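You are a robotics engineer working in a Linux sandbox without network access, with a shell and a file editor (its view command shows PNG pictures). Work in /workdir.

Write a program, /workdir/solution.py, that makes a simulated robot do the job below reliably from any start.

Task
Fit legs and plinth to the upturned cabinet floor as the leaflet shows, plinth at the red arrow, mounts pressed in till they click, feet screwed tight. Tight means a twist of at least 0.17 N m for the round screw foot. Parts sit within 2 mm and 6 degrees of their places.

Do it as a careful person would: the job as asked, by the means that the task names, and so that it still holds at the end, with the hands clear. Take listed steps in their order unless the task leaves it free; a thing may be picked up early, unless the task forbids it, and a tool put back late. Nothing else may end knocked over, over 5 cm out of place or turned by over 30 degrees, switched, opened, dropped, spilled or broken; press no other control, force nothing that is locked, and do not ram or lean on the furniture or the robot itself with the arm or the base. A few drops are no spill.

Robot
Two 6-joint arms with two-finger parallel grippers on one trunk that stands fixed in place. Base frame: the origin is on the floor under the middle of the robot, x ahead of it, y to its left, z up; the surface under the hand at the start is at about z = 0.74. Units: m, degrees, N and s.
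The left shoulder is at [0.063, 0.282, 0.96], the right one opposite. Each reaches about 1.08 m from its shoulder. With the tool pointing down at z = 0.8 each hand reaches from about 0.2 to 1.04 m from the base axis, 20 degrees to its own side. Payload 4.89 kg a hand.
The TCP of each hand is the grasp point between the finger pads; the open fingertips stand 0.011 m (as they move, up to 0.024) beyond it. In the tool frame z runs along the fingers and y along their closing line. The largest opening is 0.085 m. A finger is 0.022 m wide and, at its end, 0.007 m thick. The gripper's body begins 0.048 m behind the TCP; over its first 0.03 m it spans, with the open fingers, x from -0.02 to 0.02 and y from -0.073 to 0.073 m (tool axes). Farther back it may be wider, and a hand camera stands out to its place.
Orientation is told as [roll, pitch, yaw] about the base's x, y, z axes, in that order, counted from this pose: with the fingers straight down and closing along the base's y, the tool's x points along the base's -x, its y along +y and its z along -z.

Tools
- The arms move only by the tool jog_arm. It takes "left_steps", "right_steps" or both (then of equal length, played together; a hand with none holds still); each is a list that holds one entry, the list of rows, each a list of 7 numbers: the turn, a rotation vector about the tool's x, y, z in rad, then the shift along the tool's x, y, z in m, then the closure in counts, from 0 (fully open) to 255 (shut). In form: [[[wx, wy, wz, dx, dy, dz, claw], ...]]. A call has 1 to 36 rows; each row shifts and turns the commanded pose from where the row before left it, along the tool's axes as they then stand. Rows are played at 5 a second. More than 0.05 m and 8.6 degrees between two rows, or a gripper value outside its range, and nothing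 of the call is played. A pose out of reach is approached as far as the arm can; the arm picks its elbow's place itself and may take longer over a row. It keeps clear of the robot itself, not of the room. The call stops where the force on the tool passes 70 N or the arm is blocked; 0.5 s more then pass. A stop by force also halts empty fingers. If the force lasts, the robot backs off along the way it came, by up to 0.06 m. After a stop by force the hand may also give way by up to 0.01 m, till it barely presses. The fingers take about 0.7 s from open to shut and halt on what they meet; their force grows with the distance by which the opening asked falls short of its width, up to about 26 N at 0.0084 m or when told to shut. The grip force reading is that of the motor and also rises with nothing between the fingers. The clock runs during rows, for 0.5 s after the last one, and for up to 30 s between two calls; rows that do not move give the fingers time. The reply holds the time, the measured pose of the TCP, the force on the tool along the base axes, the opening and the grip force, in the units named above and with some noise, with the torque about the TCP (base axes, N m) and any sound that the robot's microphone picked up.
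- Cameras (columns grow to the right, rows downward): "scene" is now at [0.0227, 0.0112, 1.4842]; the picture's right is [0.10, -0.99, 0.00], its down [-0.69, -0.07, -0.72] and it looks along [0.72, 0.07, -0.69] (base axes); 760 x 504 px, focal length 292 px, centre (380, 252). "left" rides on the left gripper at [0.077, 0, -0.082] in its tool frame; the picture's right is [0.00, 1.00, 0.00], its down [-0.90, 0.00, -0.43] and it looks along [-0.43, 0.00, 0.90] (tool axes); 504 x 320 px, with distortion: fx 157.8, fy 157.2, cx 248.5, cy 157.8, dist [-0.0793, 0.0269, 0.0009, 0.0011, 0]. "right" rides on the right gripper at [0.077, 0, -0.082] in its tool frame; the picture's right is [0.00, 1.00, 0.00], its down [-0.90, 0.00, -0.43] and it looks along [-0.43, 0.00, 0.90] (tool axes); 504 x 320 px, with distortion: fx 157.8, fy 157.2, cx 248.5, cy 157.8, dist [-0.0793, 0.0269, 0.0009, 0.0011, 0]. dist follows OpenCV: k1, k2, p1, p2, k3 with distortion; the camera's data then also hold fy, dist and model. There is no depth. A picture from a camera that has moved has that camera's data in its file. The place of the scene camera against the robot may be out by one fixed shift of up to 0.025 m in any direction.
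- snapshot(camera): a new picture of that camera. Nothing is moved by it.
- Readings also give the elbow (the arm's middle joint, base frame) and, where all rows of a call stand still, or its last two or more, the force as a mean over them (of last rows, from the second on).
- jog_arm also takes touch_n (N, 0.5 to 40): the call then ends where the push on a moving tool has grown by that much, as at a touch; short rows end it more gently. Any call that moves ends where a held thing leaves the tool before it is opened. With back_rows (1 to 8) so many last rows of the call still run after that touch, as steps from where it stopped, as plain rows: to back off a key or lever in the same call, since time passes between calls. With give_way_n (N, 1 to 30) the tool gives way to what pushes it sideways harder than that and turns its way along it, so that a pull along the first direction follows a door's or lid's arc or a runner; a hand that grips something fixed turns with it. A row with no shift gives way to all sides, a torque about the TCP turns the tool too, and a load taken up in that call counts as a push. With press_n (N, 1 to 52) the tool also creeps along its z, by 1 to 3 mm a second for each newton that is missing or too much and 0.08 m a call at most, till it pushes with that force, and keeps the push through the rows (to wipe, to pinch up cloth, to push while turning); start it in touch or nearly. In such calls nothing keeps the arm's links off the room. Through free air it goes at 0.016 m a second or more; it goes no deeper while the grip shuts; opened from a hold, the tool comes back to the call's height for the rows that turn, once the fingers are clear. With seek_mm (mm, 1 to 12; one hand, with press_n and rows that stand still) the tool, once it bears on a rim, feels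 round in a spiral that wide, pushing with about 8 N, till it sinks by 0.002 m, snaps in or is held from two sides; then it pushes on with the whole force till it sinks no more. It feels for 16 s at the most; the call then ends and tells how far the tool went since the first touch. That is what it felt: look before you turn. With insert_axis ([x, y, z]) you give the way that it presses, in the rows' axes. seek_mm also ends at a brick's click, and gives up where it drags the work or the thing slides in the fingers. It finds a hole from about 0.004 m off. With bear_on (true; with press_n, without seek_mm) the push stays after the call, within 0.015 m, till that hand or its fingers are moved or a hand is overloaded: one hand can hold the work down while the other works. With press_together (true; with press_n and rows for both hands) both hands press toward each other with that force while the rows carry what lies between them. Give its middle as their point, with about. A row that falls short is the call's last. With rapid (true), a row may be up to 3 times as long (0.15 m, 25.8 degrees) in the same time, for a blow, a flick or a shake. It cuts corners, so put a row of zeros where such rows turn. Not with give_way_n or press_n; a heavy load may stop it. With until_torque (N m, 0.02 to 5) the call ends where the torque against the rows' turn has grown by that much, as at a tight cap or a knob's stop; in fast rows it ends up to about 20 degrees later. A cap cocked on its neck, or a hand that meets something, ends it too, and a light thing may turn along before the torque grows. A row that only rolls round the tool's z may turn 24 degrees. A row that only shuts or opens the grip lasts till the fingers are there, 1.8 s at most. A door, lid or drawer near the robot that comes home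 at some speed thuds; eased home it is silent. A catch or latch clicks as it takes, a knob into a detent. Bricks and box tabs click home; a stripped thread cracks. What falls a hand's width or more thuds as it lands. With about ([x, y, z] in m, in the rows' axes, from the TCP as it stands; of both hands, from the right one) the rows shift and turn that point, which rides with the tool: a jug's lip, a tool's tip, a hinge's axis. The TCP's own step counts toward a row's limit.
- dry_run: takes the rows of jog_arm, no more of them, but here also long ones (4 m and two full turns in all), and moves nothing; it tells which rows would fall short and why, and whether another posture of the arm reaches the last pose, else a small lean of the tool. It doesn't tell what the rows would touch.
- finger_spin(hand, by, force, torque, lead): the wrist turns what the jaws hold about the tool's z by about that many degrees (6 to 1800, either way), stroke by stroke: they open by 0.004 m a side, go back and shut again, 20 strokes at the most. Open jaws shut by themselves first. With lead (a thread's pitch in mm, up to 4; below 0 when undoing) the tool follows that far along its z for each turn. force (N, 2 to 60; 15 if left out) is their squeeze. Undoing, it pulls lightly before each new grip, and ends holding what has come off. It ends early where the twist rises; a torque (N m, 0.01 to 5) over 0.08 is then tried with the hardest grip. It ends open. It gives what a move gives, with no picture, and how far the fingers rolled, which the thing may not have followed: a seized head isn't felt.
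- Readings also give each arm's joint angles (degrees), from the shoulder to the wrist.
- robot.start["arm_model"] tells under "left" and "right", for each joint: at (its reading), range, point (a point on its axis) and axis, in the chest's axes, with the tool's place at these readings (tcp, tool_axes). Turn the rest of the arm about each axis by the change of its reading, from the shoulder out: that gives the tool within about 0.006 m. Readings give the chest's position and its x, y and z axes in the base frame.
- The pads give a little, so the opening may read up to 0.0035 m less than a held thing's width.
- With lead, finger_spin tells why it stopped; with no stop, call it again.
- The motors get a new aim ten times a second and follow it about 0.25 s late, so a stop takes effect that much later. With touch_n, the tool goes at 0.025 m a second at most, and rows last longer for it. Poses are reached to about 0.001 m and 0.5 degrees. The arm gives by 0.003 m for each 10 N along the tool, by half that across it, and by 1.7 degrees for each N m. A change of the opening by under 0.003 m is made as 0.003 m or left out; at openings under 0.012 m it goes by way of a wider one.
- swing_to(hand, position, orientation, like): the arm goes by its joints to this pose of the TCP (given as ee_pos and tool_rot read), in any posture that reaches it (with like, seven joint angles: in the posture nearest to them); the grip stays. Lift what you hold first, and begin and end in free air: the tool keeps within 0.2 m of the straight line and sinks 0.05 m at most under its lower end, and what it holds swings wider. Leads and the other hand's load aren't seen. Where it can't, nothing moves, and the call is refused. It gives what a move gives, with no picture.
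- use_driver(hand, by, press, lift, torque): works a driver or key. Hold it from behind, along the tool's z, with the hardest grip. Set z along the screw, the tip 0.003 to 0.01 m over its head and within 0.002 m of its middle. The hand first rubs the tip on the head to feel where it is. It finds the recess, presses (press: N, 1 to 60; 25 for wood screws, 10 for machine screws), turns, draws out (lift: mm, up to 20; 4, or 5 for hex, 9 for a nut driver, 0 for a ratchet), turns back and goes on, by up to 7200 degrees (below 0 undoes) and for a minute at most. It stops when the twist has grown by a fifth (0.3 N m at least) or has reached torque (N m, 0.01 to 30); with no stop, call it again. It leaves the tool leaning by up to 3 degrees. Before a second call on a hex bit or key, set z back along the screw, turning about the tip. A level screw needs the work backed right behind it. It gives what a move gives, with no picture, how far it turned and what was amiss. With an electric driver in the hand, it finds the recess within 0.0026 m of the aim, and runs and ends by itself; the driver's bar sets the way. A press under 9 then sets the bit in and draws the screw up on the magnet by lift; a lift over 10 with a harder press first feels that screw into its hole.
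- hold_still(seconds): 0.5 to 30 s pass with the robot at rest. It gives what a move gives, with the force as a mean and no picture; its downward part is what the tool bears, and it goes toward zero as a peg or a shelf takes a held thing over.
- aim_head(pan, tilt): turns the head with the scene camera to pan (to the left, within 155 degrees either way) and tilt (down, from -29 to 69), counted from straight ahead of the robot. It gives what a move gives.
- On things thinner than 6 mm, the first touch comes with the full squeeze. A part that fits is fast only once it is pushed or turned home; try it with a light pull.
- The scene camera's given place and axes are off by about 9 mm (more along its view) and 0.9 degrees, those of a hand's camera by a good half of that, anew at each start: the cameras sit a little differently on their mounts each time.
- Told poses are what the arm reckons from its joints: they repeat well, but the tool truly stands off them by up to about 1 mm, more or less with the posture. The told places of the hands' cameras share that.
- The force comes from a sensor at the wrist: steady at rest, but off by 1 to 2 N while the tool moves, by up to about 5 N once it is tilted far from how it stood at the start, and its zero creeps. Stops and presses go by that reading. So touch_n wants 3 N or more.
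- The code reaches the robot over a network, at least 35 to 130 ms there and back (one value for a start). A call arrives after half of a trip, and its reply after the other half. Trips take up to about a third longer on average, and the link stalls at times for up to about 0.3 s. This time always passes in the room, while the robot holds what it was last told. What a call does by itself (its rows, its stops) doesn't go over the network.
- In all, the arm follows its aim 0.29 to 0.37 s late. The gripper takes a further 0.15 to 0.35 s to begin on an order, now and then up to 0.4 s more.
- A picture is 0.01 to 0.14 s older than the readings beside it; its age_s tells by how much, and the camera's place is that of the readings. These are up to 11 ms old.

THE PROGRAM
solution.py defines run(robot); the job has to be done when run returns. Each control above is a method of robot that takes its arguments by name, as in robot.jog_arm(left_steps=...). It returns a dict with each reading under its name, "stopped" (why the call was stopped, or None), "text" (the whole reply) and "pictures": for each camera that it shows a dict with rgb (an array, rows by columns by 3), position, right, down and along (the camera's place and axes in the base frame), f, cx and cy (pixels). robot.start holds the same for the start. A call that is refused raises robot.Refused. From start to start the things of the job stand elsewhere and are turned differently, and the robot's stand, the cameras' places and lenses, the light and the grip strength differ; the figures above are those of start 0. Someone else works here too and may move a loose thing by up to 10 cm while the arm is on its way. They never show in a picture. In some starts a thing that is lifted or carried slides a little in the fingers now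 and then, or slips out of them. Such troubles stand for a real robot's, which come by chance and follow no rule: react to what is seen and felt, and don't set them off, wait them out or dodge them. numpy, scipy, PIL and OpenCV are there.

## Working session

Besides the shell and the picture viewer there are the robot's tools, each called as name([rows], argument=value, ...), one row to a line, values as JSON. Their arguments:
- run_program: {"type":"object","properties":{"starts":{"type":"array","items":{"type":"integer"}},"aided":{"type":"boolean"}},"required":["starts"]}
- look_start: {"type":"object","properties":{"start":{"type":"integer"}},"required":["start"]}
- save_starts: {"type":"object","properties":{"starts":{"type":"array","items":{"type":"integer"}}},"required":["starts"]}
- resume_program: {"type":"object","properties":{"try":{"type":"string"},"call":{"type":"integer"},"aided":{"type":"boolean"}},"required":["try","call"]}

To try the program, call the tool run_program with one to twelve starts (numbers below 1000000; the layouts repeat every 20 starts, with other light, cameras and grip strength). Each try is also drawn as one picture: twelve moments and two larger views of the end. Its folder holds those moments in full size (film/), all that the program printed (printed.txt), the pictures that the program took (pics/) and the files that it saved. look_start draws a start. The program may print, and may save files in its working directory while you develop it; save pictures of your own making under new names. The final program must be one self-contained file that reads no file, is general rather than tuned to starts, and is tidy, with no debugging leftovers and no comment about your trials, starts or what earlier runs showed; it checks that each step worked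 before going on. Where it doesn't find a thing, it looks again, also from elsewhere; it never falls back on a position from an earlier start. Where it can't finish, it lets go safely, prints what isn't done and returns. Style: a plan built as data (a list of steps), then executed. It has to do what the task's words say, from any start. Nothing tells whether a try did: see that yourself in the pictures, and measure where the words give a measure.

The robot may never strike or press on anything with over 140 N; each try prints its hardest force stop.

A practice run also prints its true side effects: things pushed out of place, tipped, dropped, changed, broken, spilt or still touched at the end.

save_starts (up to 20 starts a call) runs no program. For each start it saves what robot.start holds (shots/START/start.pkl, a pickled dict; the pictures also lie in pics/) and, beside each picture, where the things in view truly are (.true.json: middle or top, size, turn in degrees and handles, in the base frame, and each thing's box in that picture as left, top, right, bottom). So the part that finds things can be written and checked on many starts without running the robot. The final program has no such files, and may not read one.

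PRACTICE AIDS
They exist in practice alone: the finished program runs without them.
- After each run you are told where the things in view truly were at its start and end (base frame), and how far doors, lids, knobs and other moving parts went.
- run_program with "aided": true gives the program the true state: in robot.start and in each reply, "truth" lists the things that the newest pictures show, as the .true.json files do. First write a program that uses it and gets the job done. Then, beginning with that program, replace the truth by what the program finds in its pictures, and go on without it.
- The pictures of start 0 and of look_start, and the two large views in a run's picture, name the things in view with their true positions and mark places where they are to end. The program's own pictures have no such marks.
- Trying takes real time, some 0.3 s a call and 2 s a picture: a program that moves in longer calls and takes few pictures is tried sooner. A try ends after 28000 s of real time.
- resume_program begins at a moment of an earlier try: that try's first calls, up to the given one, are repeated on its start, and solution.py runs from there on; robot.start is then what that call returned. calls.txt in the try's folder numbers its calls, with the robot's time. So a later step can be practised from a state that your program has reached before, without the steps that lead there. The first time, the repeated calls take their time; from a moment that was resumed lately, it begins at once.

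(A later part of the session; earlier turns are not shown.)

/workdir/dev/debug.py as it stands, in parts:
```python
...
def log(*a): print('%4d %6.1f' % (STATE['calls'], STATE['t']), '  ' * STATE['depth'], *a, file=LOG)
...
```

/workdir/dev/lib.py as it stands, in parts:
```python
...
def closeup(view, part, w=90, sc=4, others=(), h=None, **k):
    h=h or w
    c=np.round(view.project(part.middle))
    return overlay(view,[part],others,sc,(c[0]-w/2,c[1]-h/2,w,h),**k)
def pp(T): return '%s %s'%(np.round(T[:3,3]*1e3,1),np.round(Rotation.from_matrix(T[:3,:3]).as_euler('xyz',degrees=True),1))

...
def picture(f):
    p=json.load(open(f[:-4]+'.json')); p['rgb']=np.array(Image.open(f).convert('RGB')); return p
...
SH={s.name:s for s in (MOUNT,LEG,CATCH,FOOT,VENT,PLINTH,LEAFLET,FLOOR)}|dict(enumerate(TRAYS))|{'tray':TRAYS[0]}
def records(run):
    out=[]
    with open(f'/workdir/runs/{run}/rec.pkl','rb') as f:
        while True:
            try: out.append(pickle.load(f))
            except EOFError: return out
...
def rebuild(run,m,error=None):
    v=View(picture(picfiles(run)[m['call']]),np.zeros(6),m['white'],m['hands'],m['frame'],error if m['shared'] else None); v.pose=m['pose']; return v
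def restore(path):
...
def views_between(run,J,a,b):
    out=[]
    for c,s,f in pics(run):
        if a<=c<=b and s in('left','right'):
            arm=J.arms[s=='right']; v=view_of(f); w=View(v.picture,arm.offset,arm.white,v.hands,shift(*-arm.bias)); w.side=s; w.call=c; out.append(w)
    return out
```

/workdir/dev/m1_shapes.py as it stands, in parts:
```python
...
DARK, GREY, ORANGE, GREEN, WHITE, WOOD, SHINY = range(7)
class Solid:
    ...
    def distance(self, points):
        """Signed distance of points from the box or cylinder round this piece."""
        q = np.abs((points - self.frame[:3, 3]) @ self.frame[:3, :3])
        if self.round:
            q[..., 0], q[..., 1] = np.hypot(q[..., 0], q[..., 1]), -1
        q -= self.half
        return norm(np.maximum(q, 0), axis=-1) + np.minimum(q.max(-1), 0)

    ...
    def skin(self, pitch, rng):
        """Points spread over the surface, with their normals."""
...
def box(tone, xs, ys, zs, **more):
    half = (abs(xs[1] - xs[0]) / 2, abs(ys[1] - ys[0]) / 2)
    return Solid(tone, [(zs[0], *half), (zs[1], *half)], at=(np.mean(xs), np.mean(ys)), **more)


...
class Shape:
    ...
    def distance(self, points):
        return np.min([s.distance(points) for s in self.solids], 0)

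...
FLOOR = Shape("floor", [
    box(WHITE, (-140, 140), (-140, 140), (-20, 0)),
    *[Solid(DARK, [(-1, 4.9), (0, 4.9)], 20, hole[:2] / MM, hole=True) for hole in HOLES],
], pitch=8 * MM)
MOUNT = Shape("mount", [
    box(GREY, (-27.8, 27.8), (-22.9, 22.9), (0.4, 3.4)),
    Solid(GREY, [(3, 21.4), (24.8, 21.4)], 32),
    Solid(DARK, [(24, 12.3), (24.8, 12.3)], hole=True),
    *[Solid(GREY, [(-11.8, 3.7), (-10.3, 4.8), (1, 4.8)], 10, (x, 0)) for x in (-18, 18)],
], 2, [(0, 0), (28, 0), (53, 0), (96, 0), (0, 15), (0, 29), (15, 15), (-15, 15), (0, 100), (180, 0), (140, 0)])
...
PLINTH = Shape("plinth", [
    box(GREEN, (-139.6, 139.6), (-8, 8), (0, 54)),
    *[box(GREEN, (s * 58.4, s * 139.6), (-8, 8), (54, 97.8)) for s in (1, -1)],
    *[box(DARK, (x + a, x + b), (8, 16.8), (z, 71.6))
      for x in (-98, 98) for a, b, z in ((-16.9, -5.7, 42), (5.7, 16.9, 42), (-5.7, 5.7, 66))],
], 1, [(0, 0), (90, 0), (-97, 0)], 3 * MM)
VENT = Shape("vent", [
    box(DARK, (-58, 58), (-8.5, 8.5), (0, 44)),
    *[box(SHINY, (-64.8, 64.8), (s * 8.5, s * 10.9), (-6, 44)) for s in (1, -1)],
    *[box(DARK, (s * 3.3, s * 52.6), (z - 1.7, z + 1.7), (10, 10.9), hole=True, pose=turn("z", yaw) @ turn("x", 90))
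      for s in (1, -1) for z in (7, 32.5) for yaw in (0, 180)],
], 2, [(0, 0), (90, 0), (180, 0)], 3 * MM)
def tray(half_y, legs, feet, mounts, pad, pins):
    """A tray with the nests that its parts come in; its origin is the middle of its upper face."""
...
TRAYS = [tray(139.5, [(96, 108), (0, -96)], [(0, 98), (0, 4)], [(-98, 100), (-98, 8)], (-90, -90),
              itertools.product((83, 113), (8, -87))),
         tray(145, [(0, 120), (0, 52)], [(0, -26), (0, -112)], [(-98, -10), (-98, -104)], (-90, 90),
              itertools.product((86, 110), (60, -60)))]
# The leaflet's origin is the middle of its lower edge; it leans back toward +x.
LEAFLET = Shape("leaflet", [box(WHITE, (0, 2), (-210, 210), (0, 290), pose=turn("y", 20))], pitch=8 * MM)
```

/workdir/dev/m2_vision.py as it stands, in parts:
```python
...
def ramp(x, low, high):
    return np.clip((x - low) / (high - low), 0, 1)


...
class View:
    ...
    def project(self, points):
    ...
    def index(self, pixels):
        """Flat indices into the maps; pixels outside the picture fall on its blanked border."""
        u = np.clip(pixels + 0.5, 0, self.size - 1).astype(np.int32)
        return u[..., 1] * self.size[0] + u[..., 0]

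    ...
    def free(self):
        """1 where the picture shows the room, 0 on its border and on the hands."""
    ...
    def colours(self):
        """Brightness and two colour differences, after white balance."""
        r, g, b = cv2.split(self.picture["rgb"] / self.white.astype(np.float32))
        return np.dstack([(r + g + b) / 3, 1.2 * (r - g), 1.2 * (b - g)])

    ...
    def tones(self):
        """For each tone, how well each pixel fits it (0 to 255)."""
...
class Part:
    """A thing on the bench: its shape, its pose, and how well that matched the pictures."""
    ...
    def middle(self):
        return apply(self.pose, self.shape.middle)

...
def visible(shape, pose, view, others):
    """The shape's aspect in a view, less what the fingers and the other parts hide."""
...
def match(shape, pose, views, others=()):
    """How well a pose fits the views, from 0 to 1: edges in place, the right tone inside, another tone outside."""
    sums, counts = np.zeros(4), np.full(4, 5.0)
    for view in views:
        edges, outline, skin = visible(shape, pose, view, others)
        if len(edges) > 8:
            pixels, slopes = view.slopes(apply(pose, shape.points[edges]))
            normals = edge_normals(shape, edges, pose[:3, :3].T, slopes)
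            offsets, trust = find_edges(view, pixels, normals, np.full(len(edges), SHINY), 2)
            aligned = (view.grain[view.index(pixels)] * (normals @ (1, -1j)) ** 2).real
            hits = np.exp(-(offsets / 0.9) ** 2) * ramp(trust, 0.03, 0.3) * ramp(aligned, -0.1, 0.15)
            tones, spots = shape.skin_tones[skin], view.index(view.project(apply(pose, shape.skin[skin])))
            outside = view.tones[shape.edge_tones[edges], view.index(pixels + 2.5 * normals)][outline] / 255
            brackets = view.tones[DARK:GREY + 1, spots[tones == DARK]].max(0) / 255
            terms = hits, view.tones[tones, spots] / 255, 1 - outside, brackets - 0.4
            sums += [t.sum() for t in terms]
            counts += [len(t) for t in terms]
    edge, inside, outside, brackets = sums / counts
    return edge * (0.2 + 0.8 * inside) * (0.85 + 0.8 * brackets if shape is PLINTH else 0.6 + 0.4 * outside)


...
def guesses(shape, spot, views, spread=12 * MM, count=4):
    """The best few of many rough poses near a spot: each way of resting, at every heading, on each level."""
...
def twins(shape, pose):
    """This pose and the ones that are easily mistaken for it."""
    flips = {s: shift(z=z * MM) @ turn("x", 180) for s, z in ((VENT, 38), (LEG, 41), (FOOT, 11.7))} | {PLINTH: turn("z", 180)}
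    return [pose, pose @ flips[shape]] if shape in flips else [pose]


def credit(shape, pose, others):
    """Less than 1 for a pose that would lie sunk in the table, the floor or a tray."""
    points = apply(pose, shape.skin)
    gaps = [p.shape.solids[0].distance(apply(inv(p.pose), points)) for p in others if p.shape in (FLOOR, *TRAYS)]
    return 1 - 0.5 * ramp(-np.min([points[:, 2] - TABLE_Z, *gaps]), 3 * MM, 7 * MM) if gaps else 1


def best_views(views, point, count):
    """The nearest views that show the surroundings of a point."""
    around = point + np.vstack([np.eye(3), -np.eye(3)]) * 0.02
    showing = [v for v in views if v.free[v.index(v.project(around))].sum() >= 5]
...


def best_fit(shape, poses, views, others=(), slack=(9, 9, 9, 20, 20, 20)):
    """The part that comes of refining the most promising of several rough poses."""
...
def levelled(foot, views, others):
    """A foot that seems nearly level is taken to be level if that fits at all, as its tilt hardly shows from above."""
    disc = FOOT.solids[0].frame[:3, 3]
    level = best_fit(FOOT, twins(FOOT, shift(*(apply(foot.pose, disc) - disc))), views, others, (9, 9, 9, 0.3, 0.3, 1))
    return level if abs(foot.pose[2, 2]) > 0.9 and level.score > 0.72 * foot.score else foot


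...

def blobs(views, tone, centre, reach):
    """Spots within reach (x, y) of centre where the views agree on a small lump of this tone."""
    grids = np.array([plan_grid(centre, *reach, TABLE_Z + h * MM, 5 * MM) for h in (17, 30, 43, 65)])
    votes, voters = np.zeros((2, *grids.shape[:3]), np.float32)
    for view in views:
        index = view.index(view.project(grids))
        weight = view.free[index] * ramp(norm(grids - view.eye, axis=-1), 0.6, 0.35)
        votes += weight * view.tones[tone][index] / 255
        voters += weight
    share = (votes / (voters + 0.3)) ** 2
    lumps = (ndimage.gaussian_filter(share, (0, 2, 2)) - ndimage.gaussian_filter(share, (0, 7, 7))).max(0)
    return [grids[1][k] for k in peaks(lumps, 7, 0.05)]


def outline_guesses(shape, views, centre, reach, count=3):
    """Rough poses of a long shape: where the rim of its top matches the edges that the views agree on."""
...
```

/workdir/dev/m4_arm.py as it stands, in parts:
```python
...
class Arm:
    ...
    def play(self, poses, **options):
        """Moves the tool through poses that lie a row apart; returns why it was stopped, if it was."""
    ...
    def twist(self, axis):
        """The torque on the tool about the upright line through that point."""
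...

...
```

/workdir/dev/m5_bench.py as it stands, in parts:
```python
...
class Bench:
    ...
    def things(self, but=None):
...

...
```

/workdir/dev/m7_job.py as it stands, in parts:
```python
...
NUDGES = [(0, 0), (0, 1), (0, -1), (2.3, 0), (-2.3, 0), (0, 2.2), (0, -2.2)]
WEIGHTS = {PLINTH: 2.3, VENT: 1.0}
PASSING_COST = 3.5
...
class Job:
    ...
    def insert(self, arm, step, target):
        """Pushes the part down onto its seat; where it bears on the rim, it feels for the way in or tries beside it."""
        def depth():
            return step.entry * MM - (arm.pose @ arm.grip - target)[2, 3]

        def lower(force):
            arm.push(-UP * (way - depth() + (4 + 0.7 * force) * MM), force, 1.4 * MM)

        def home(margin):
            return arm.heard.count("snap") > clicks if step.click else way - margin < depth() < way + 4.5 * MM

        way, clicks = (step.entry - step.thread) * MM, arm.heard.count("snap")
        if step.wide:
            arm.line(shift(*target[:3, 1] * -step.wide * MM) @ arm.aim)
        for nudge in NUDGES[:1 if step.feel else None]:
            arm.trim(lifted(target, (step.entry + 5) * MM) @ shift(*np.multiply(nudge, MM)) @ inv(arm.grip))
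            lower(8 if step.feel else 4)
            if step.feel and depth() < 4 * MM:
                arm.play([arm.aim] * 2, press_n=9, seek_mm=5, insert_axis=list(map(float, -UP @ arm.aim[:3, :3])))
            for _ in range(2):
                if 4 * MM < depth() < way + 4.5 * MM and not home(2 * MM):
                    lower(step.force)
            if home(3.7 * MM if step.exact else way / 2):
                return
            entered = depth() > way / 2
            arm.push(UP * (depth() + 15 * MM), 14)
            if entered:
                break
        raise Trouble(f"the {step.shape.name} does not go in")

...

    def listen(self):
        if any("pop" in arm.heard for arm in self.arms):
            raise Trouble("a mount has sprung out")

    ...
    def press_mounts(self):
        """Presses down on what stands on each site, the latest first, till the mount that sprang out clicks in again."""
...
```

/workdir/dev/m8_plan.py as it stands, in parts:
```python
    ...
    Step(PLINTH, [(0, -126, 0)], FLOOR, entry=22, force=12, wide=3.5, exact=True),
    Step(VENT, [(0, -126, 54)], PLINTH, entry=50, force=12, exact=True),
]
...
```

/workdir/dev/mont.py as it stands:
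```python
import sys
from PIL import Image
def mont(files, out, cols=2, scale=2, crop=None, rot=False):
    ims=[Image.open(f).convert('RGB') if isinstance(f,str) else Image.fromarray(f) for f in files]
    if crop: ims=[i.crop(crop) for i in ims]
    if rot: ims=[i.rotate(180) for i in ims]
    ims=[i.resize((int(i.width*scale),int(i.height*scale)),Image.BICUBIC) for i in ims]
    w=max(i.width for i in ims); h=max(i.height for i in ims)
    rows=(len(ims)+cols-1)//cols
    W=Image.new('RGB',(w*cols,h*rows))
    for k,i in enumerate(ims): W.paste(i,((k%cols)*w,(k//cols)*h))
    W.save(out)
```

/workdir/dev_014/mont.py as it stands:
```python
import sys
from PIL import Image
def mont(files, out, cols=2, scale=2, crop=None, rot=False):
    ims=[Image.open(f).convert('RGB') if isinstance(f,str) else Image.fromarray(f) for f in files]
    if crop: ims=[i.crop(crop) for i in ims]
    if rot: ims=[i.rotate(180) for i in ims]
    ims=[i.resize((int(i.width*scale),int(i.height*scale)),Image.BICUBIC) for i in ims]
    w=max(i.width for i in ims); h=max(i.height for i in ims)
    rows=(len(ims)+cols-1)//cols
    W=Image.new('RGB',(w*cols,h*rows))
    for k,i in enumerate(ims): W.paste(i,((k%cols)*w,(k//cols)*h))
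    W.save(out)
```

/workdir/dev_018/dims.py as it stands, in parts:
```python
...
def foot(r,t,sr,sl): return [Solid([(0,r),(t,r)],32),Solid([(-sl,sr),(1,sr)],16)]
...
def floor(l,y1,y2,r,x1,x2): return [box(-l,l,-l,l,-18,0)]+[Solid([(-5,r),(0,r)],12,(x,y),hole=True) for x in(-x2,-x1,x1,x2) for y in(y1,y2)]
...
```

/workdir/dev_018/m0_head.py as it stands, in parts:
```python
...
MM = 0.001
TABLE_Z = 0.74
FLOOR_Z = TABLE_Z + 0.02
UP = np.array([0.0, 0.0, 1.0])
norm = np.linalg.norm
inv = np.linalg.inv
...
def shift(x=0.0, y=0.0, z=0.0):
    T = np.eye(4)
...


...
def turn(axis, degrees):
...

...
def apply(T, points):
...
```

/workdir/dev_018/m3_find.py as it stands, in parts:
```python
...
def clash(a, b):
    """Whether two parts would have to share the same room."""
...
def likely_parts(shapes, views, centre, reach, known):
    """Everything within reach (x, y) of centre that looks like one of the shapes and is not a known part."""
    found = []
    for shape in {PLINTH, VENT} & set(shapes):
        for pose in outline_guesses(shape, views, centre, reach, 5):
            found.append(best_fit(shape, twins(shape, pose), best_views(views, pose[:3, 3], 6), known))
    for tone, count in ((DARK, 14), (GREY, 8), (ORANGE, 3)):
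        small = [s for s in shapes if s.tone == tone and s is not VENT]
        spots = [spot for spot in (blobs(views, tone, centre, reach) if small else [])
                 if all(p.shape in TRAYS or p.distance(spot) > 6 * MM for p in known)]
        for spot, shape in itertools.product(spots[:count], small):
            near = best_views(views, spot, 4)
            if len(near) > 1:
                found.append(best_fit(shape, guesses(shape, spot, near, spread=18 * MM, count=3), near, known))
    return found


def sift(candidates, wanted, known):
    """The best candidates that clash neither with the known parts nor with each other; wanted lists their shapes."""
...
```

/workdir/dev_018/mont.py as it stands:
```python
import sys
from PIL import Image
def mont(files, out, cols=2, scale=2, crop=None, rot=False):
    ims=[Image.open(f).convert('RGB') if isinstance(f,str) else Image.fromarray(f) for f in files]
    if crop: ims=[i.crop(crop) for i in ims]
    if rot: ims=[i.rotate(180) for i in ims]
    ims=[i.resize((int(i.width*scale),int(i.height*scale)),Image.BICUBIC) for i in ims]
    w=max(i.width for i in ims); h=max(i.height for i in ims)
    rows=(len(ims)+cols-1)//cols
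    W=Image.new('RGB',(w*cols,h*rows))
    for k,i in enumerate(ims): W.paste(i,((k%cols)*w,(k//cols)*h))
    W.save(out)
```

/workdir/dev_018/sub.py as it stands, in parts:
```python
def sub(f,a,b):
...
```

```bash
cd /workdir && ls runs/019_start133 | grep state | head -1; cat > /tmp/a.py <<'E'
from lib import *
run='019_start133'
J=restore(run+'/'+sorted(os.path.basename(f) for f in glob.glob(f'/workdir/runs/{run}/state_*'))[0][:-4])
true=shift(.8269,.3134,.7536)@twist(Rotation.from_euler('xyz',[0.3,-6.6,175.7],True).as_rotvec())
known=[J.bench.floor,*J.bench.boards]
for a,b in ((0,75),(1270,1344)):
    V=[v for v in views_between(run,J,a,b) if v.side=='left']
    x,y=J.bench.floor.pose[:2,3]
    print(len(V),'true',best_fit(VENT,[true],best_views(V,true[:3,3],6),known).score)
    for pose in outline_guesses(VENT,V,(x+.02,y+.32),(.35,.34),10):
        p=best_fit(VENT, twins(VENT, pose), best_views(V, pose[:3, 3], 6), known); print('  ',pp(pose),'->',pp(p.pose),'%.2f'%p.score)
mont([closeup(v,Part(VENT,true),130,3) for v in best_views(V,true[:3,3],6)],'/tmp/a.png',3,1)
E
dev/py /tmp/a.py
```

```text
state_0069.pkl
11 true 0.38714949700038914
   [832.9 312.3 746. ] [  0.   0. 176.] -> [831.9 312.1 747.3] [  0.8   0.5 175.7] 0.25
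   [832.9 312.3 784. ] [180.   0. 176.] -> [831.9 312.1 747. ] [  0.8   0.8 175.7] 0.23
   [828.9 312.3 784. ] [180.   0.   0.] -> [829.8 312.1 746.9] [-0.8 -1.2 -3.8] 0.23
   [832.9 312.3 746. ] [0. 0. 0.] -> [829.3 311.2 747.5] [-1.4 -0.7 -3.1] 0.23
   [828.9  68.3 784. ] [-180.    0.   88.] -> [840.7  68.3 769.6] [150.3  -1.8  88. ] 0.10
   [832.9 120.3 784. ] [180.   0.  84.] -> [841.7 119.8 772. ] [150.8  -6.3  90.9] 0.09
   [832.9 324.3 746. ] [  0.   0. 160.] -> [833.5 323.1 746. ] [ -0.5   2.3 162.5] 0.16
   [828.9  60.3 746. ] [ 0.  0. 88.] -> [840.4  57.7 769.2] [150.   -2.1  88.1] 0.10
   [832.9 324.3 784. ] [180.   0. 160.] -> [833.5 323.1 746. ] [ -0.5   2.3 162.5] 0.16
   [832.9 120.3 746. ] [ 0.  0. 84.] -> [841.7 119.8 772. ] [150.8  -6.3  90.9] 0.09
11 true 0.38702082834160617
   [832.9 312.3 746. ] [  0.   0. 176.] -> [831.3 314.5 747.1] [ -2.1   1.1 175.7] 0.23
   [832.9 312.3 784. ] [180.   0. 176.] -> [831.3 314.5 747.1] [ -2.1   1.1 175.7] 0.23
   [828.9 312.3 784. ] [180.   0.   0.] -> [830.1 312.6 747.7] [ 0.9 -0.5 -2.5] 0.22
   [832.9 312.3 746. ] [0. 0. 0.] -> [830.1 312.6 747.7] [ 1.  -0.5 -2.4] 0.22
   [832.9 324.3 746. ] [  0.   0. 160.] -> [834.5 323.  745.8] [ -0.3   1.8 162.4] 0.18
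   [832.9 324.3 784. ] [180.   0. 160.] -> [834.5 323.  745.8] [ -0.3   1.8 162.4] 0.18
   [836.9 304.3 793. ] [180.   0. 160.] -> [836.5 304.  756.5] [  1.3   1.1 163.7] 0.22
   [552.9 356.3 784. ] [-180.    0.   88.] -> [550.9 361.2 740.1] [ 4.7 -5.3 87.9] 0.07
   [836.9 304.3 755. ] [  0.   0. 160.] -> [836.5 304.  756.5] [  1.3   1.1 163.7] 0.22
   [552.9 376.3 784. ] [-180.    0.   92.] -> [550.8 372.7 742.4] [ 5.9  0.9 89.6] 0.11
```

View /tmp/a.png

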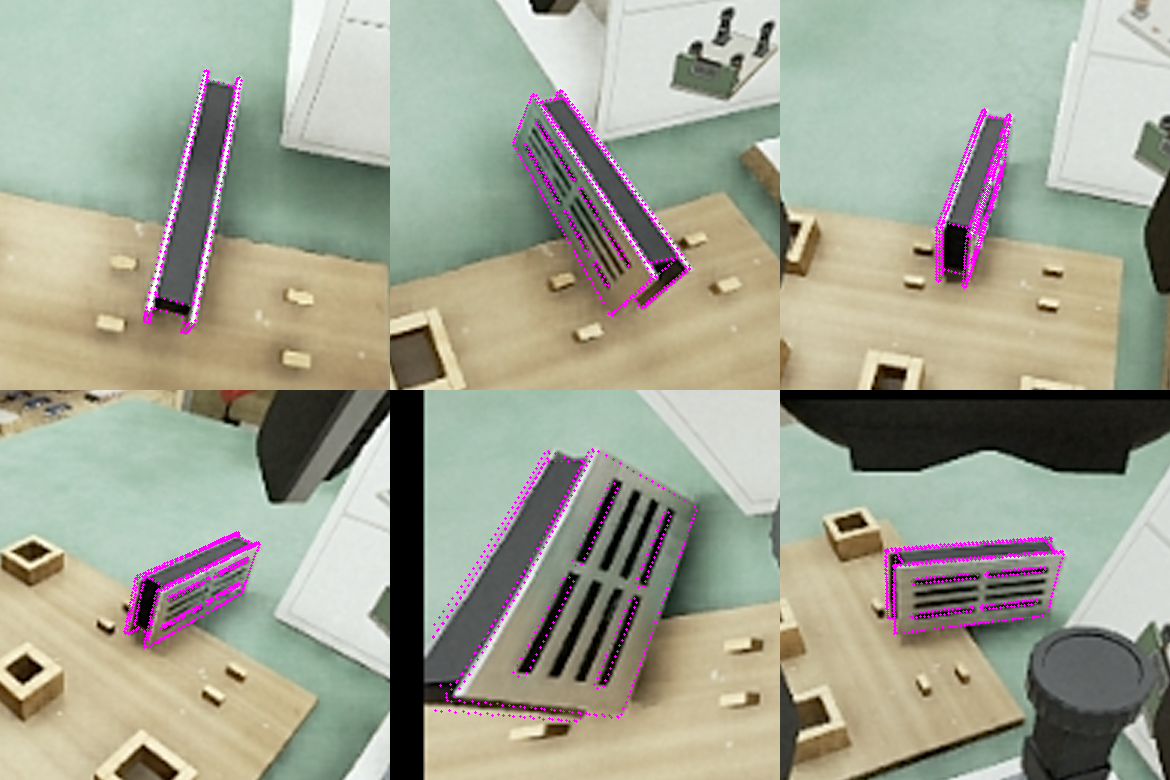

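```bash
cd /workdir && cat > /tmp/a.py <<'E'
from lib import *
np.set_printoptions(precision=2)
ims=[]
for run in sorted(os.listdir('/workdir/runs')):
    if run[:3] not in ('018','019'): continue
    for r in records(run):
        if r['kind']=='inspect' and r['shape']=='plinth':
            others=[Part(SH[n],q) for n,q in r['things']]
            for m in r['views'][:2]:
                v=rebuild(run,m)
                rgb = cv2.GaussianBlur(v.picture["rgb"] / v.white.astype(np.float32), (0, 0), 0.7).reshape(-1, 3)
                red, blue = np.log((rgb[:, ::2] + 18) / (rgb[:, 1:2] + 18)).T
                bench=(-(red+blue)/2>.07)&(red<-.06)&(v.free>0)
                sk=visible(PLINTH,r['after'],v,others)[2]; sk=sk[PLINTH.skin_tones[sk]==GREEN]
                i=v.index(v.project(apply(r['after'],PLINTH.skin[sk])))
                cov=np.zeros(v.size[::-1],np.uint8); cv2.fillConvexPoly(cov,cv2.convexHull(v.project(apply(r['after'],PLINTH.points)).astype(np.int32)),1)
                bench&=cov.ravel()==0
                q=lambda a:np.percentile(a,[5,50,95])
                print(run[4:],'warm P',q((red-blue)[i]),'T',q((red-blue)[bench]),'blue P',q(blue[i]),'T',q(blue[bench]),'light %.0f %.0f'%(np.median(rgb[i]),np.median(rgb[bench])))
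            ims.append(v.picture['rgb'][::-1,::-1])
            break
mont(ims,'/tmp/a.png',4,.7)
E
dev/py /tmp/a.py
```

```text
start120 warm P [0.03 0.22 0.47] T [-0.02 -0.    0.03] blue P [-0.41 -0.3  -0.11] T [-0.17 -0.14 -0.11] light 81 132
start120 warm P [0.03 0.15 0.4 ] T [-0.02  0.    0.03] blue P [-0.37 -0.29 -0.13] T [-0.17 -0.14 -0.12] light 109 148
start121 warm P [0.   0.09 0.23] T [-0.09 -0.07 -0.03] blue P [-0.31 -0.21 -0.1 ] T [-0.13 -0.1  -0.08] light 71 124
start121 warm P [-0.    0.05  0.17] T [-0.09 -0.07 -0.04] blue P [-0.27 -0.2  -0.11] T [-0.13 -0.1  -0.08] light 87 116
start122 warm P [-0.01  0.05  0.16] T [-0.08 -0.06 -0.02] blue P [-0.29 -0.24 -0.07] T [-0.16 -0.12 -0.09] light 116 136
start122 warm P [-0.01  0.01  0.08] T [-0.08 -0.06 -0.02] blue P [-0.27 -0.11 -0.08] T [-0.17 -0.12 -0.1 ] light 171 129
start123 warm P [0.   0.17 0.45] T [-0.07 -0.06 -0.02] blue P [-0.4  -0.29 -0.1 ] T [-0.14 -0.11 -0.09] light 82 137
start123 warm P [0.   0.11 0.38] T [-0.07 -0.05 -0.01] blue P [-0.35 -0.26 -0.11] T [-0.14 -0.11 -0.09] light 94 134
start124 warm P [0.   0.17 0.39] T [-0.08 -0.06 -0.03] blue P [-0.38 -0.29 -0.09] T [-0.14 -0.09 -0.07] light 106 165
start124 warm P [0.   0.09 0.31] T [-0.07 -0.05 -0.02] blue P [-0.33 -0.25 -0.09] T [-0.14 -0.09 -0.07] light 133 173
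start125 warm P [-0.01  0.15  0.42] T [-0.06 -0.05 -0.03] blue P [-0.38 -0.26 -0.05] T [-0.12 -0.08 -0.05] light 119 184
start125 warm P [-0.    0.09  0.37] T [-0.06 -0.05 -0.02] blue P [-0.34 -0.21 -0.07] T [-0.12 -0.09 -0.07] light 143 182
start130 warm P [0.03 0.26 0.53] T [-0.01  0.    0.04] blue P [-0.48 -0.34 -0.11] T [-0.19 -0.15 -0.12] light 80 138
start130 warm P [0.03 0.15 0.43] T [-0.01  0.01  0.04] blue P [-0.4  -0.3  -0.12] T [-0.18 -0.15 -0.12] light 95 133
start131 warm P [0.01 0.22 0.45] T [-0.04 -0.02  0.01] blue P [-0.4  -0.3  -0.06] T [-0.17 -0.12 -0.08] light 94 143
start131 warm P [0.01 0.12 0.39] T [-0.04 -0.02  0.01] blue P [-0.36 -0.24 -0.09] T [-0.17 -0.12 -0.09] light 117 135
start133 warm P [0.   0.16 0.42] T [-0.06 -0.04 -0.01] blue P [-0.39 -0.29 -0.08] T [-0.16 -0.11 -0.08] light 97 161
start133 warm P [0.01 0.12 0.37] T [-0.05 -0.04  0.01] blue P [-0.36 -0.26 -0.09] T [-0.15 -0.11 -0.08] light 113 155
start134 warm P [0.02 0.23 0.48] T [-0.02 -0.01  0.03] blue P [-0.42 -0.31 -0.08] T [-0.18 -0.13 -0.08] light 109 155
start134 warm P [0.02 0.13 0.39] T [-0.02 -0.    0.02] blue P [-0.36 -0.26 -0.1 ] T [-0.18 -0.12 -0.09] light 146 172
start135 warm P [0.   0.18 0.44] T [-0.05 -0.03  0.01] blue P [-0.39 -0.28 -0.07] T [-0.15 -0.1  -0.08] light 112 165
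start135 warm P [0.01 0.13 0.39] T [-0.05 -0.03  0.01] blue P [-0.35 -0.25 -0.08] T [-0.14 -0.11 -0.08] light 113 146
start136 warm P [0.01 0.22 0.47] T [-0.02 -0.01  0.03] blue P [-0.4  -0.3  -0.07] T [-0.15 -0.11 -0.09] light 104 163
start136 warm P [0.02 0.17 0.45] T [-0.02  0.    0.03] blue P [-0.38 -0.27 -0.09] T [-0.16 -0.13 -0.09] light 111 150
start138 warm P [0.   0.13 0.35] T [-0.07 -0.06 -0.02] blue P [-0.35 -0.25 -0.09] T [-0.14 -0.11 -0.09] light 89 145
start138 warm P [0.01 0.08 0.34] T [-0.07 -0.06 -0.  ] blue P [-0.33 -0.24 -0.1 ] T [-0.14 -0.11 -0.09] light 106 138
```

View /tmp/a.png

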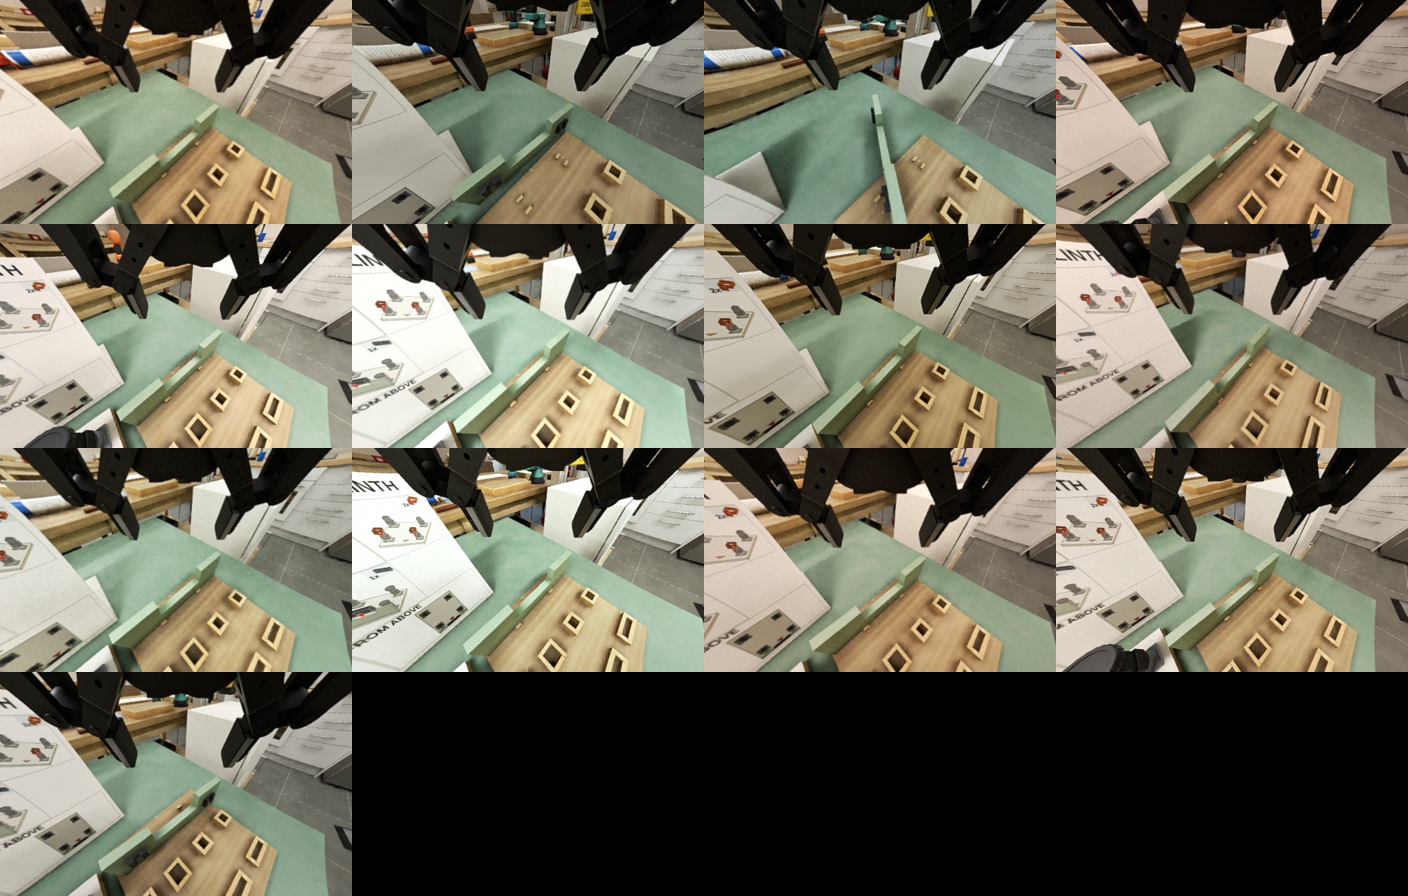

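```bash
cd /workdir && cp -r dev dev_019 && cat dev/sub.py && cat > /tmp/a.py <<'E'
from sub import sub
sub('m2_vision.py','''    return level if abs(foot.pose[2, 2]) > 0.9 and level.score > 0.72 * foot.score else foot''',
'''    return level if level.score > 0.72 * foot.score else foot''')
sub('m2_vision.py','''"""A foot that seems nearly level is taken to be level if that fits at all, as its tilt hardly shows from above."""''',
'''"""A foot is taken to be level if that fits nearly as well, as its tilt hardly shows from above."""''')
sub('m2_vision.py','''            outside = view.tones[shape.edge_tones[edges], view.index(pixels + 2.5 * normals)][outline] / 255
''','''            beside = view.index(pixels + 2.5 * normals)[outline]
            outside = view.tones[shape.edge_tones[edges][outline], beside] / 255
            outside *= 1 - view.tones[WHITE, beside] / 255 * (shape.tone == GREY)
''')
sub('m2_vision.py','''    """Less than 1 for a pose that would lie sunk in the table, the floor or a tray."""
    points = apply(pose, shape.skin)
    gaps = [p.shape.solids[0].distance(apply(inv(p.pose), points)) for p in others if p.shape in (FLOOR, *TRAYS)]
    return 1 - 0.5 * ramp(-np.min([points[:, 2] - TABLE_Z, *gaps]), 3 * MM, 7 * MM) if gaps else 1
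''','''    """Less than 1 for a pose that would lie sunk in the table, the floor, a tray or the leaflet."""
    points = apply(pose, shape.skin)
    gaps = [SUPPORTS[p.shape].distance(apply(inv(p.pose), points)) for p in others if p.shape in SUPPORTS]
    return 1 - 0.5 * ramp(-np.min([points[:, 2] - TABLE_Z, *gaps]), 3 * MM, 7 * MM) if gaps else 1
''')
sub('m1_shapes.py','''pose=turn("y", 20))], pitch=8 * MM)
''','''pose=turn("y", 20))], pitch=8 * MM)

SUPPORTS = {s: s.solids[0] for s in (FLOOR, *TRAYS)} | {LEAFLET: box(WHITE, (0, 150), (-210, 210), (-20, 290), pose=turn("y", 20))}
''')
sub('m2_vision.py','''def blobs(views, tone, centre, reach):
    """Spots within reach (x, y) of centre where the views agree on a small lump of this tone."""
''','''def covered(view, *clouds):
    """Which pixels lie within the outline of one of the clouds of points."""
    mask = np.zeros(view.size[::-1], np.uint8)
    for cloud in clouds:
        cv2.fillConvexPoly(mask, cv2.convexHull(view.project(cloud).round().astype(np.int32)), 1)
    return mask.ravel() > 0


def unexplained(view, tone, known):
    """How well each pixel fits a tone, and whether it shows anything but the known things; known begins with the floor."""
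    floor, *parts = [apply(p.pose, p.shape.points) for p in known if p.shape not in TRAYS]
    top = covered(view, floor[floor[:, 2] > FLOOR_Z - MM])
    telling = (view.free > 0) & ~covered(view, *parts) & (top | ~covered(view, floor))
    fit, light, top = view.tones[tone] / 255, view.colours[..., 0].ravel(), top & telling
    if tone == GREY and top.any():
        fit[top] *= ramp(light[top] / (np.median(light[top]) + 1), 0.9, 0.75)
    return fit, telling


def blobs(views, tone, centre, reach, known):
    """Spots within reach (x, y) of centre where the views agree on a small lump of this tone that is not yet known."""
''')
sub('m2_vision.py','''        weight = view.free[index] * ramp(norm(grids - view.eye, axis=-1), 0.6, 0.35)
        votes += weight * view.tones[tone][index] / 255
''','''        fit, telling = unexplained(view, tone, known)
        weight = telling[index] * ramp(norm(grids - view.eye, axis=-1), 0.6, 0.35)
        votes += weight * fit[index]
''')
sub('m3_find.py','blobs(views, tone, centre, reach) if small','blobs(views, tone, centre, reach, known) if small')
sub('m7_job.py','WEIGHTS = {PLINTH: 2.3, VENT: 1.0}','WEIGHTS = {PLINTH: 3.2, VENT: 1.0}')
sub('m7_job.py','''    def listen(self):
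        if any("pop" in arm.heard for arm in self.arms):
''','''    def sprung(self):
        """Whether a mount was heard to spring out, and not to click in again."""
        return any("pop" in arm.heard.split("snap")[-1] for arm in self.arms)

    def listen(self):
        if self.sprung():
''')
sub('m7_job.py','''        if any("pop" in arm.heard for arm in self.arms):
            self.press_mounts()''','''        if self.sprung():
            self.press_mounts()''')
sub('m7_job.py','''            if step.feel and depth() < 4 * MM:
                arm.play([arm.aim] * 2, press_n=9, seek_mm=5, insert_axis=list(map(float, -UP @ arm.aim[:3, :3])))
            for _ in range(2):
                if 4 * MM < depth() < way + 4.5 * MM and not home(2 * MM):
                    lower(step.force)
''','''            for rim in (4 * MM, way / 2):
                if step.feel and depth() < rim and not home(0):
                    arm.play([arm.aim] * 2, press_n=9, seek_mm=5, insert_axis=list(map(float, -UP @ arm.aim[:3, :3])))
                if (0 if step.feel else 4 * MM) < depth() < way + 4.5 * MM and not home(2 * MM):
                    lower(step.force)
''')
sub('m8_plan.py','PLINTH, entry=50,','PLINTH, entry=53,')
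E
dev/py /tmp/a.py; cat > /tmp/b.py <<'E'
from lib import *
run='019_start137'
for st,a,b,c in (('0146',113,146,(.69,.1)),('1159',1128,1159,(.7,0))):
    J=restore(run+'/state_'+st)
    J.bench.loose=[p for p in J.bench.loose if p.shape is not MOUNT or abs(p.middle[1])>.2]
    V=views_between(run,J,a,b); known=J.bench.things()
    for views in (V[:5],V[5:],V):
        print([tuple(map(int,s[:2]*1e3)) for s in blobs(views,GREY,c,(.2,.2),known)][:10])
        t0=time.time(); C=likely_parts([MOUNT],views,c,(.2,.2),known)
        print('  ',[(round(float(p.score),2),*map(int,p.middle*1e3)) for p in sift(C,[MOUNT]*4,known)],'%.0f s'%(time.time()-t0))
E
dev/py /tmp/b.py
```

```text
def sub(f,a,b):
    s=open('/workdir/dev/'+f).read(); assert s.count(a)==1,(f,a,s.count(a)); open('/workdir/dev/'+f,'w').write(s.replace(a,b))
[(680, 90), (570, 205), (570, 30), (565, 150), (489, 295), (565, 275), (615, 25), (600, 295), (489, 115), (595, -29)]
   [(0.6, 673, 106, 778)] 1 s
[(675, 90), (554, 250), (720, 215), (544, -74), (540, 55), (790, 235), (544, 125), (685, 245), (489, 120), (660, 220)]
   [(0.63, 673, 107, 778)] 1 s
[(675, 90), (550, 295), (560, 205), (489, 295), (524, 95), (489, 115), (550, 135), (725, 215), (489, 215), (565, 30)]
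   [(0.54, 673, 106, 778)] 2 s
[(690, -34), (675, 90), (600, 170), (570, 85), (570, 105), (570, -144), (580, -84), (740, 195), (580, -200), (570, 0)]
   [(0.66, 674, 106, 778)] 1 s
[(680, 95), (685, -34), (560, 130), (560, 165), (560, 195), (544, 15), (710, 195), (560, -169), (560, -124), (670, 190)]
   [(0.63, 673, 106, 778), (0.51, 691, -40, 783)] 1 s
[(685, -34), (675, 95), (560, 125), (560, 195), (560, 165), (575, -200), (560, -139), (560, -89), (715, 195), (565, -4)]
   [(0.66, 674, 107, 778)] 1 s
```

```bash
cd /workdir && cat > /tmp/b.py <<'E'
from lib import *
run='019_start137'
J=restore(run+'/state_1159')
J.bench.loose=[p for p in J.bench.loose if p.shape is not MOUNT or abs(p.middle[1])>.2]
V=views_between(run,J,1128,1159); known=J.bench.things()
spot=np.array([.688,-.034,.77])
for views in (V[:5],V[5:],V):
  for n in (4,6):
    near=best_views(views,spot,n)
    print([v.call for v in near])
    for g in guesses(MOUNT,spot,near,spread=.018,count=6):
        p=best_fit(MOUNT,[g],near,known); print('   ',pp(g),'->',pp(p.pose),'%.2f'%p.score, (p.middle*1e3).round(), 'clash' if any(clash(p,k) for k in known) else '')
near=best_views(V[5:],spot,4)
p=best_fit(MOUNT,guesses(MOUNT,spot,near,spread=.018,count=6),near,known)
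mont([closeup(v,p,100,3,known) for v in V],'/tmp/a.png',5,1)
E
dev/py /tmp/b.py
```

```text
[1134, 1143, 1146, 1140]
    [695.7 -44.4 765.9] [-15.5  14.5 176. ] -> [692.9 -46.2 768.4] [ -9.6   3.9 174.1] 0.26 [692. -47. 775.] 
    [695.6 -50.3 756.9] [ 15.5  14.5 -86. ] -> [695.7 -54.4 756.3] [ 13.3   8.8 -86.3] 0.12 [694. -55. 763.] clash
    [703.2 -46.  780.8] [  0.  29. 180.] -> [700.3 -46.9 779.9] [  2.7  23.9 178.1] 0.24 [698. -46. 786.] 
    [700.  -56.2 781.7] [140.   0. 180.] -> [698.6 -55.6 784.2] [142.6   5.9 177.7] 0.13 [699. -52. 779.] clash
    [700.  -42.8 769.8] [  0.  29. -90.] -> [695.4 -49.6 764.5] [ -11.8   15.2 -100.4] 0.12 [696. -51. 771.] clash
    [686.3 -40.2 788. ] [-180.   80. -105.] -> [686.8 -39.2 786.9] [ 170.5   78.7 -114.4] 0.17 [688. -33. 786.] 
[1134, 1143, 1146, 1140, 1137]
    [695.7 -44.4 765.9] [-15.5  14.5 176. ] -> [692.8 -46.4 768. ] [ -9.6   4.2 174.7] 0.23 [692. -47. 774.] 
    [700.  -50.2 792.7] [140.   0. 180.] -> [698.1 -51.7 789.5] [139.9  -4.2 172.2] 0.31 [698. -48. 785.] clash
    [703.2 -46.  780.8] [  0.  29. 180.] -> [699.7 -46.6 780.2] [  2.7  22.7 179.1] 0.24 [697. -46. 786.] 
    [703.1 -52.  761.2] [ 28.  -0. -90.] -> [698.2 -54.  762.3] [ 14.3  -1.2 -90.1] 0.13 [697. -54. 769.] clash
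    [694.  -50.3 757. ] [  0.  15. -90.] -> [695.9 -54.7 755.6] [  4.6   9.7 -91.8] 0.13 [695. -56. 762.] clash
    [698.8 -44.  776.9] [ 15.5  14.5 -11. ] -> [696.9 -42.4 776.5] [ 14.2  14.9 -13.4] 0.27 [698. -44. 783.] 
[1159, 1153, 1156, 1150]
    [692.9 -50.  792.7] [140.   0. 165.] -> [692.6 -49.3 789.4] [136.1  -6.2 166.8] 0.25 [693. -45. 785.] 
    [694.  -33.5 783.8] [96.  0.  0.] -> [692.8 -33.7 783.2] [83.7 -0.8 -7.9] 0.51 [692. -40. 784.] 
    [694.  -42.9 752.2] [28.  0.  0.] -> [694.5 -44.7 752.9] [31.   0.2 -5.8] 0.14 [694. -48. 758.] clash
    [699.2 -52.  778. ] [ 53.   0. -90.] -> [695.3 -52.2 778.5] [ 47.1  -4.2 -95.1] 0.25 [691. -51. 783.] clash
    [694.  -46.  764.8] [180.   0.  15.] -> [693.3 -47.6 763.8] [-171.2   -3.9   16.3] 0.12 [693. -47. 757.] clash
    [697.  -51.2 769.8] [   0.   29. -165.] -> [696.4 -48.  769.2] [  -5.9   21.4 -164.8] 0.15 [694. -49. 775.] clash
[1159, 1153, 1156, 1150]
    [692.9 -50.  792.7] [140.   0. 165.] -> [692.6 -49.3 789.4] [136.1  -6.2 166.8] 0.25 [693. -45. 785.] 
    [694.  -33.5 783.8] [96.  0.  0.] -> [692.8 -33.7 783.2] [83.7 -0.8 -7.9] 0.51 [692. -40. 784.] 
    [694.  -42.9 752.2] [28.  0.  0.] -> [694.5 -44.7 752.9] [31.   0.2 -5.8] 0.14 [694. -48. 758.] clash
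    [699.2 -52.  778. ] [ 53.   0. -90.] -> [695.3 -52.2 778.5] [ 47.1  -4.2 -95.1] 0.25 [691. -51. 783.] clash
    [694.  -46.  764.8] [180.   0.  15.] -> [693.3 -47.6 763.8] [-171.2   -3.9   16.3] 0.12 [693. -47. 757.] clash
    [697.  -51.2 769.8] [   0.   29. -165.] -> [696.4 -48.  769.2] [  -5.9   21.4 -164.8] 0.15 [694. -49. 775.] clash
[1134, 1143, 1159, 1146]
    [698.9 -50.  792.7] [140.   0. 165.] -> [697.4 -51.2 790.2] [139.3  -5.6 165.3] 0.25 [698. -47. 785.] clash
    [686.3 -40.2 788. ] [-180.   80. -105.] -> [686.2 -40.4 782.1] [-170.2   79.4  -93.9] 0.13 [688. -34. 781.] clash
    [695.7 -44.4 765.9] [-15.5  14.5 176. ] -> [692.8 -46.  767.7] [-11.1   4.6 172.9] 0.19 [692. -47. 774.] 
    [701.6 -50.3 765.9] [ 15.5  14.5 -86. ] -> [697.9 -54.5 768.1] [ 11.4   1.2 -89.8] 0.19 [697. -55. 775.] clash
    [694.  -52.  760.8] [0. 0. 0.] -> [691.8 -49.  766. ] [ 5.3 -1.9 -2.6] 0.15 [692. -50. 772.] clash
    [703.2 -46.  780.8] [  0.  29. 180.] -> [701.6 -46.3 782.7] [  3.1  26.4 178.3] 0.19 [699. -46. 788.] 
[1134, 1143, 1159, 1146, 1140, 1137]
    [700.  -50.2 792.7] [140.   0. 180.] -> [698.2 -52.2 789.2] [140.9  -3.8 173.3] 0.28 [698. -48. 784.] clash
    [695.7 -44.4 765.9] [-15.5  14.5 176. ] -> [693.  -46.4 767.5] [-10.5   5.6 173.7] 0.18 [692. -47. 774.] clash
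    [701.6 -50.3 765.9] [ 15.5  14.5 -86. ] -> [699.5 -52.6 771.1] [ 11.2   6.3 -88.1] 0.24 [698. -53. 777.] clash
    [703.2 -46.  780.8] [  0.  29. 180.] -> [699.5 -46.3 781.2] [  3.   19.8 178. ] 0.22 [697. -46. 787.] 
    [694.  -48.8 760.8] [  0.  29. -90.] -> [695.  -50.4 760.5] [  1.3  26.6 -87.2] 0.10 [695. -53. 766.] clash
    [694.8 -43.1 761.2] [ 28.   0. -15.] -> [691.4 -41.9 764.3] [26.9  1.7 -9.7] 0.14 [691. -45. 770.] clash
```

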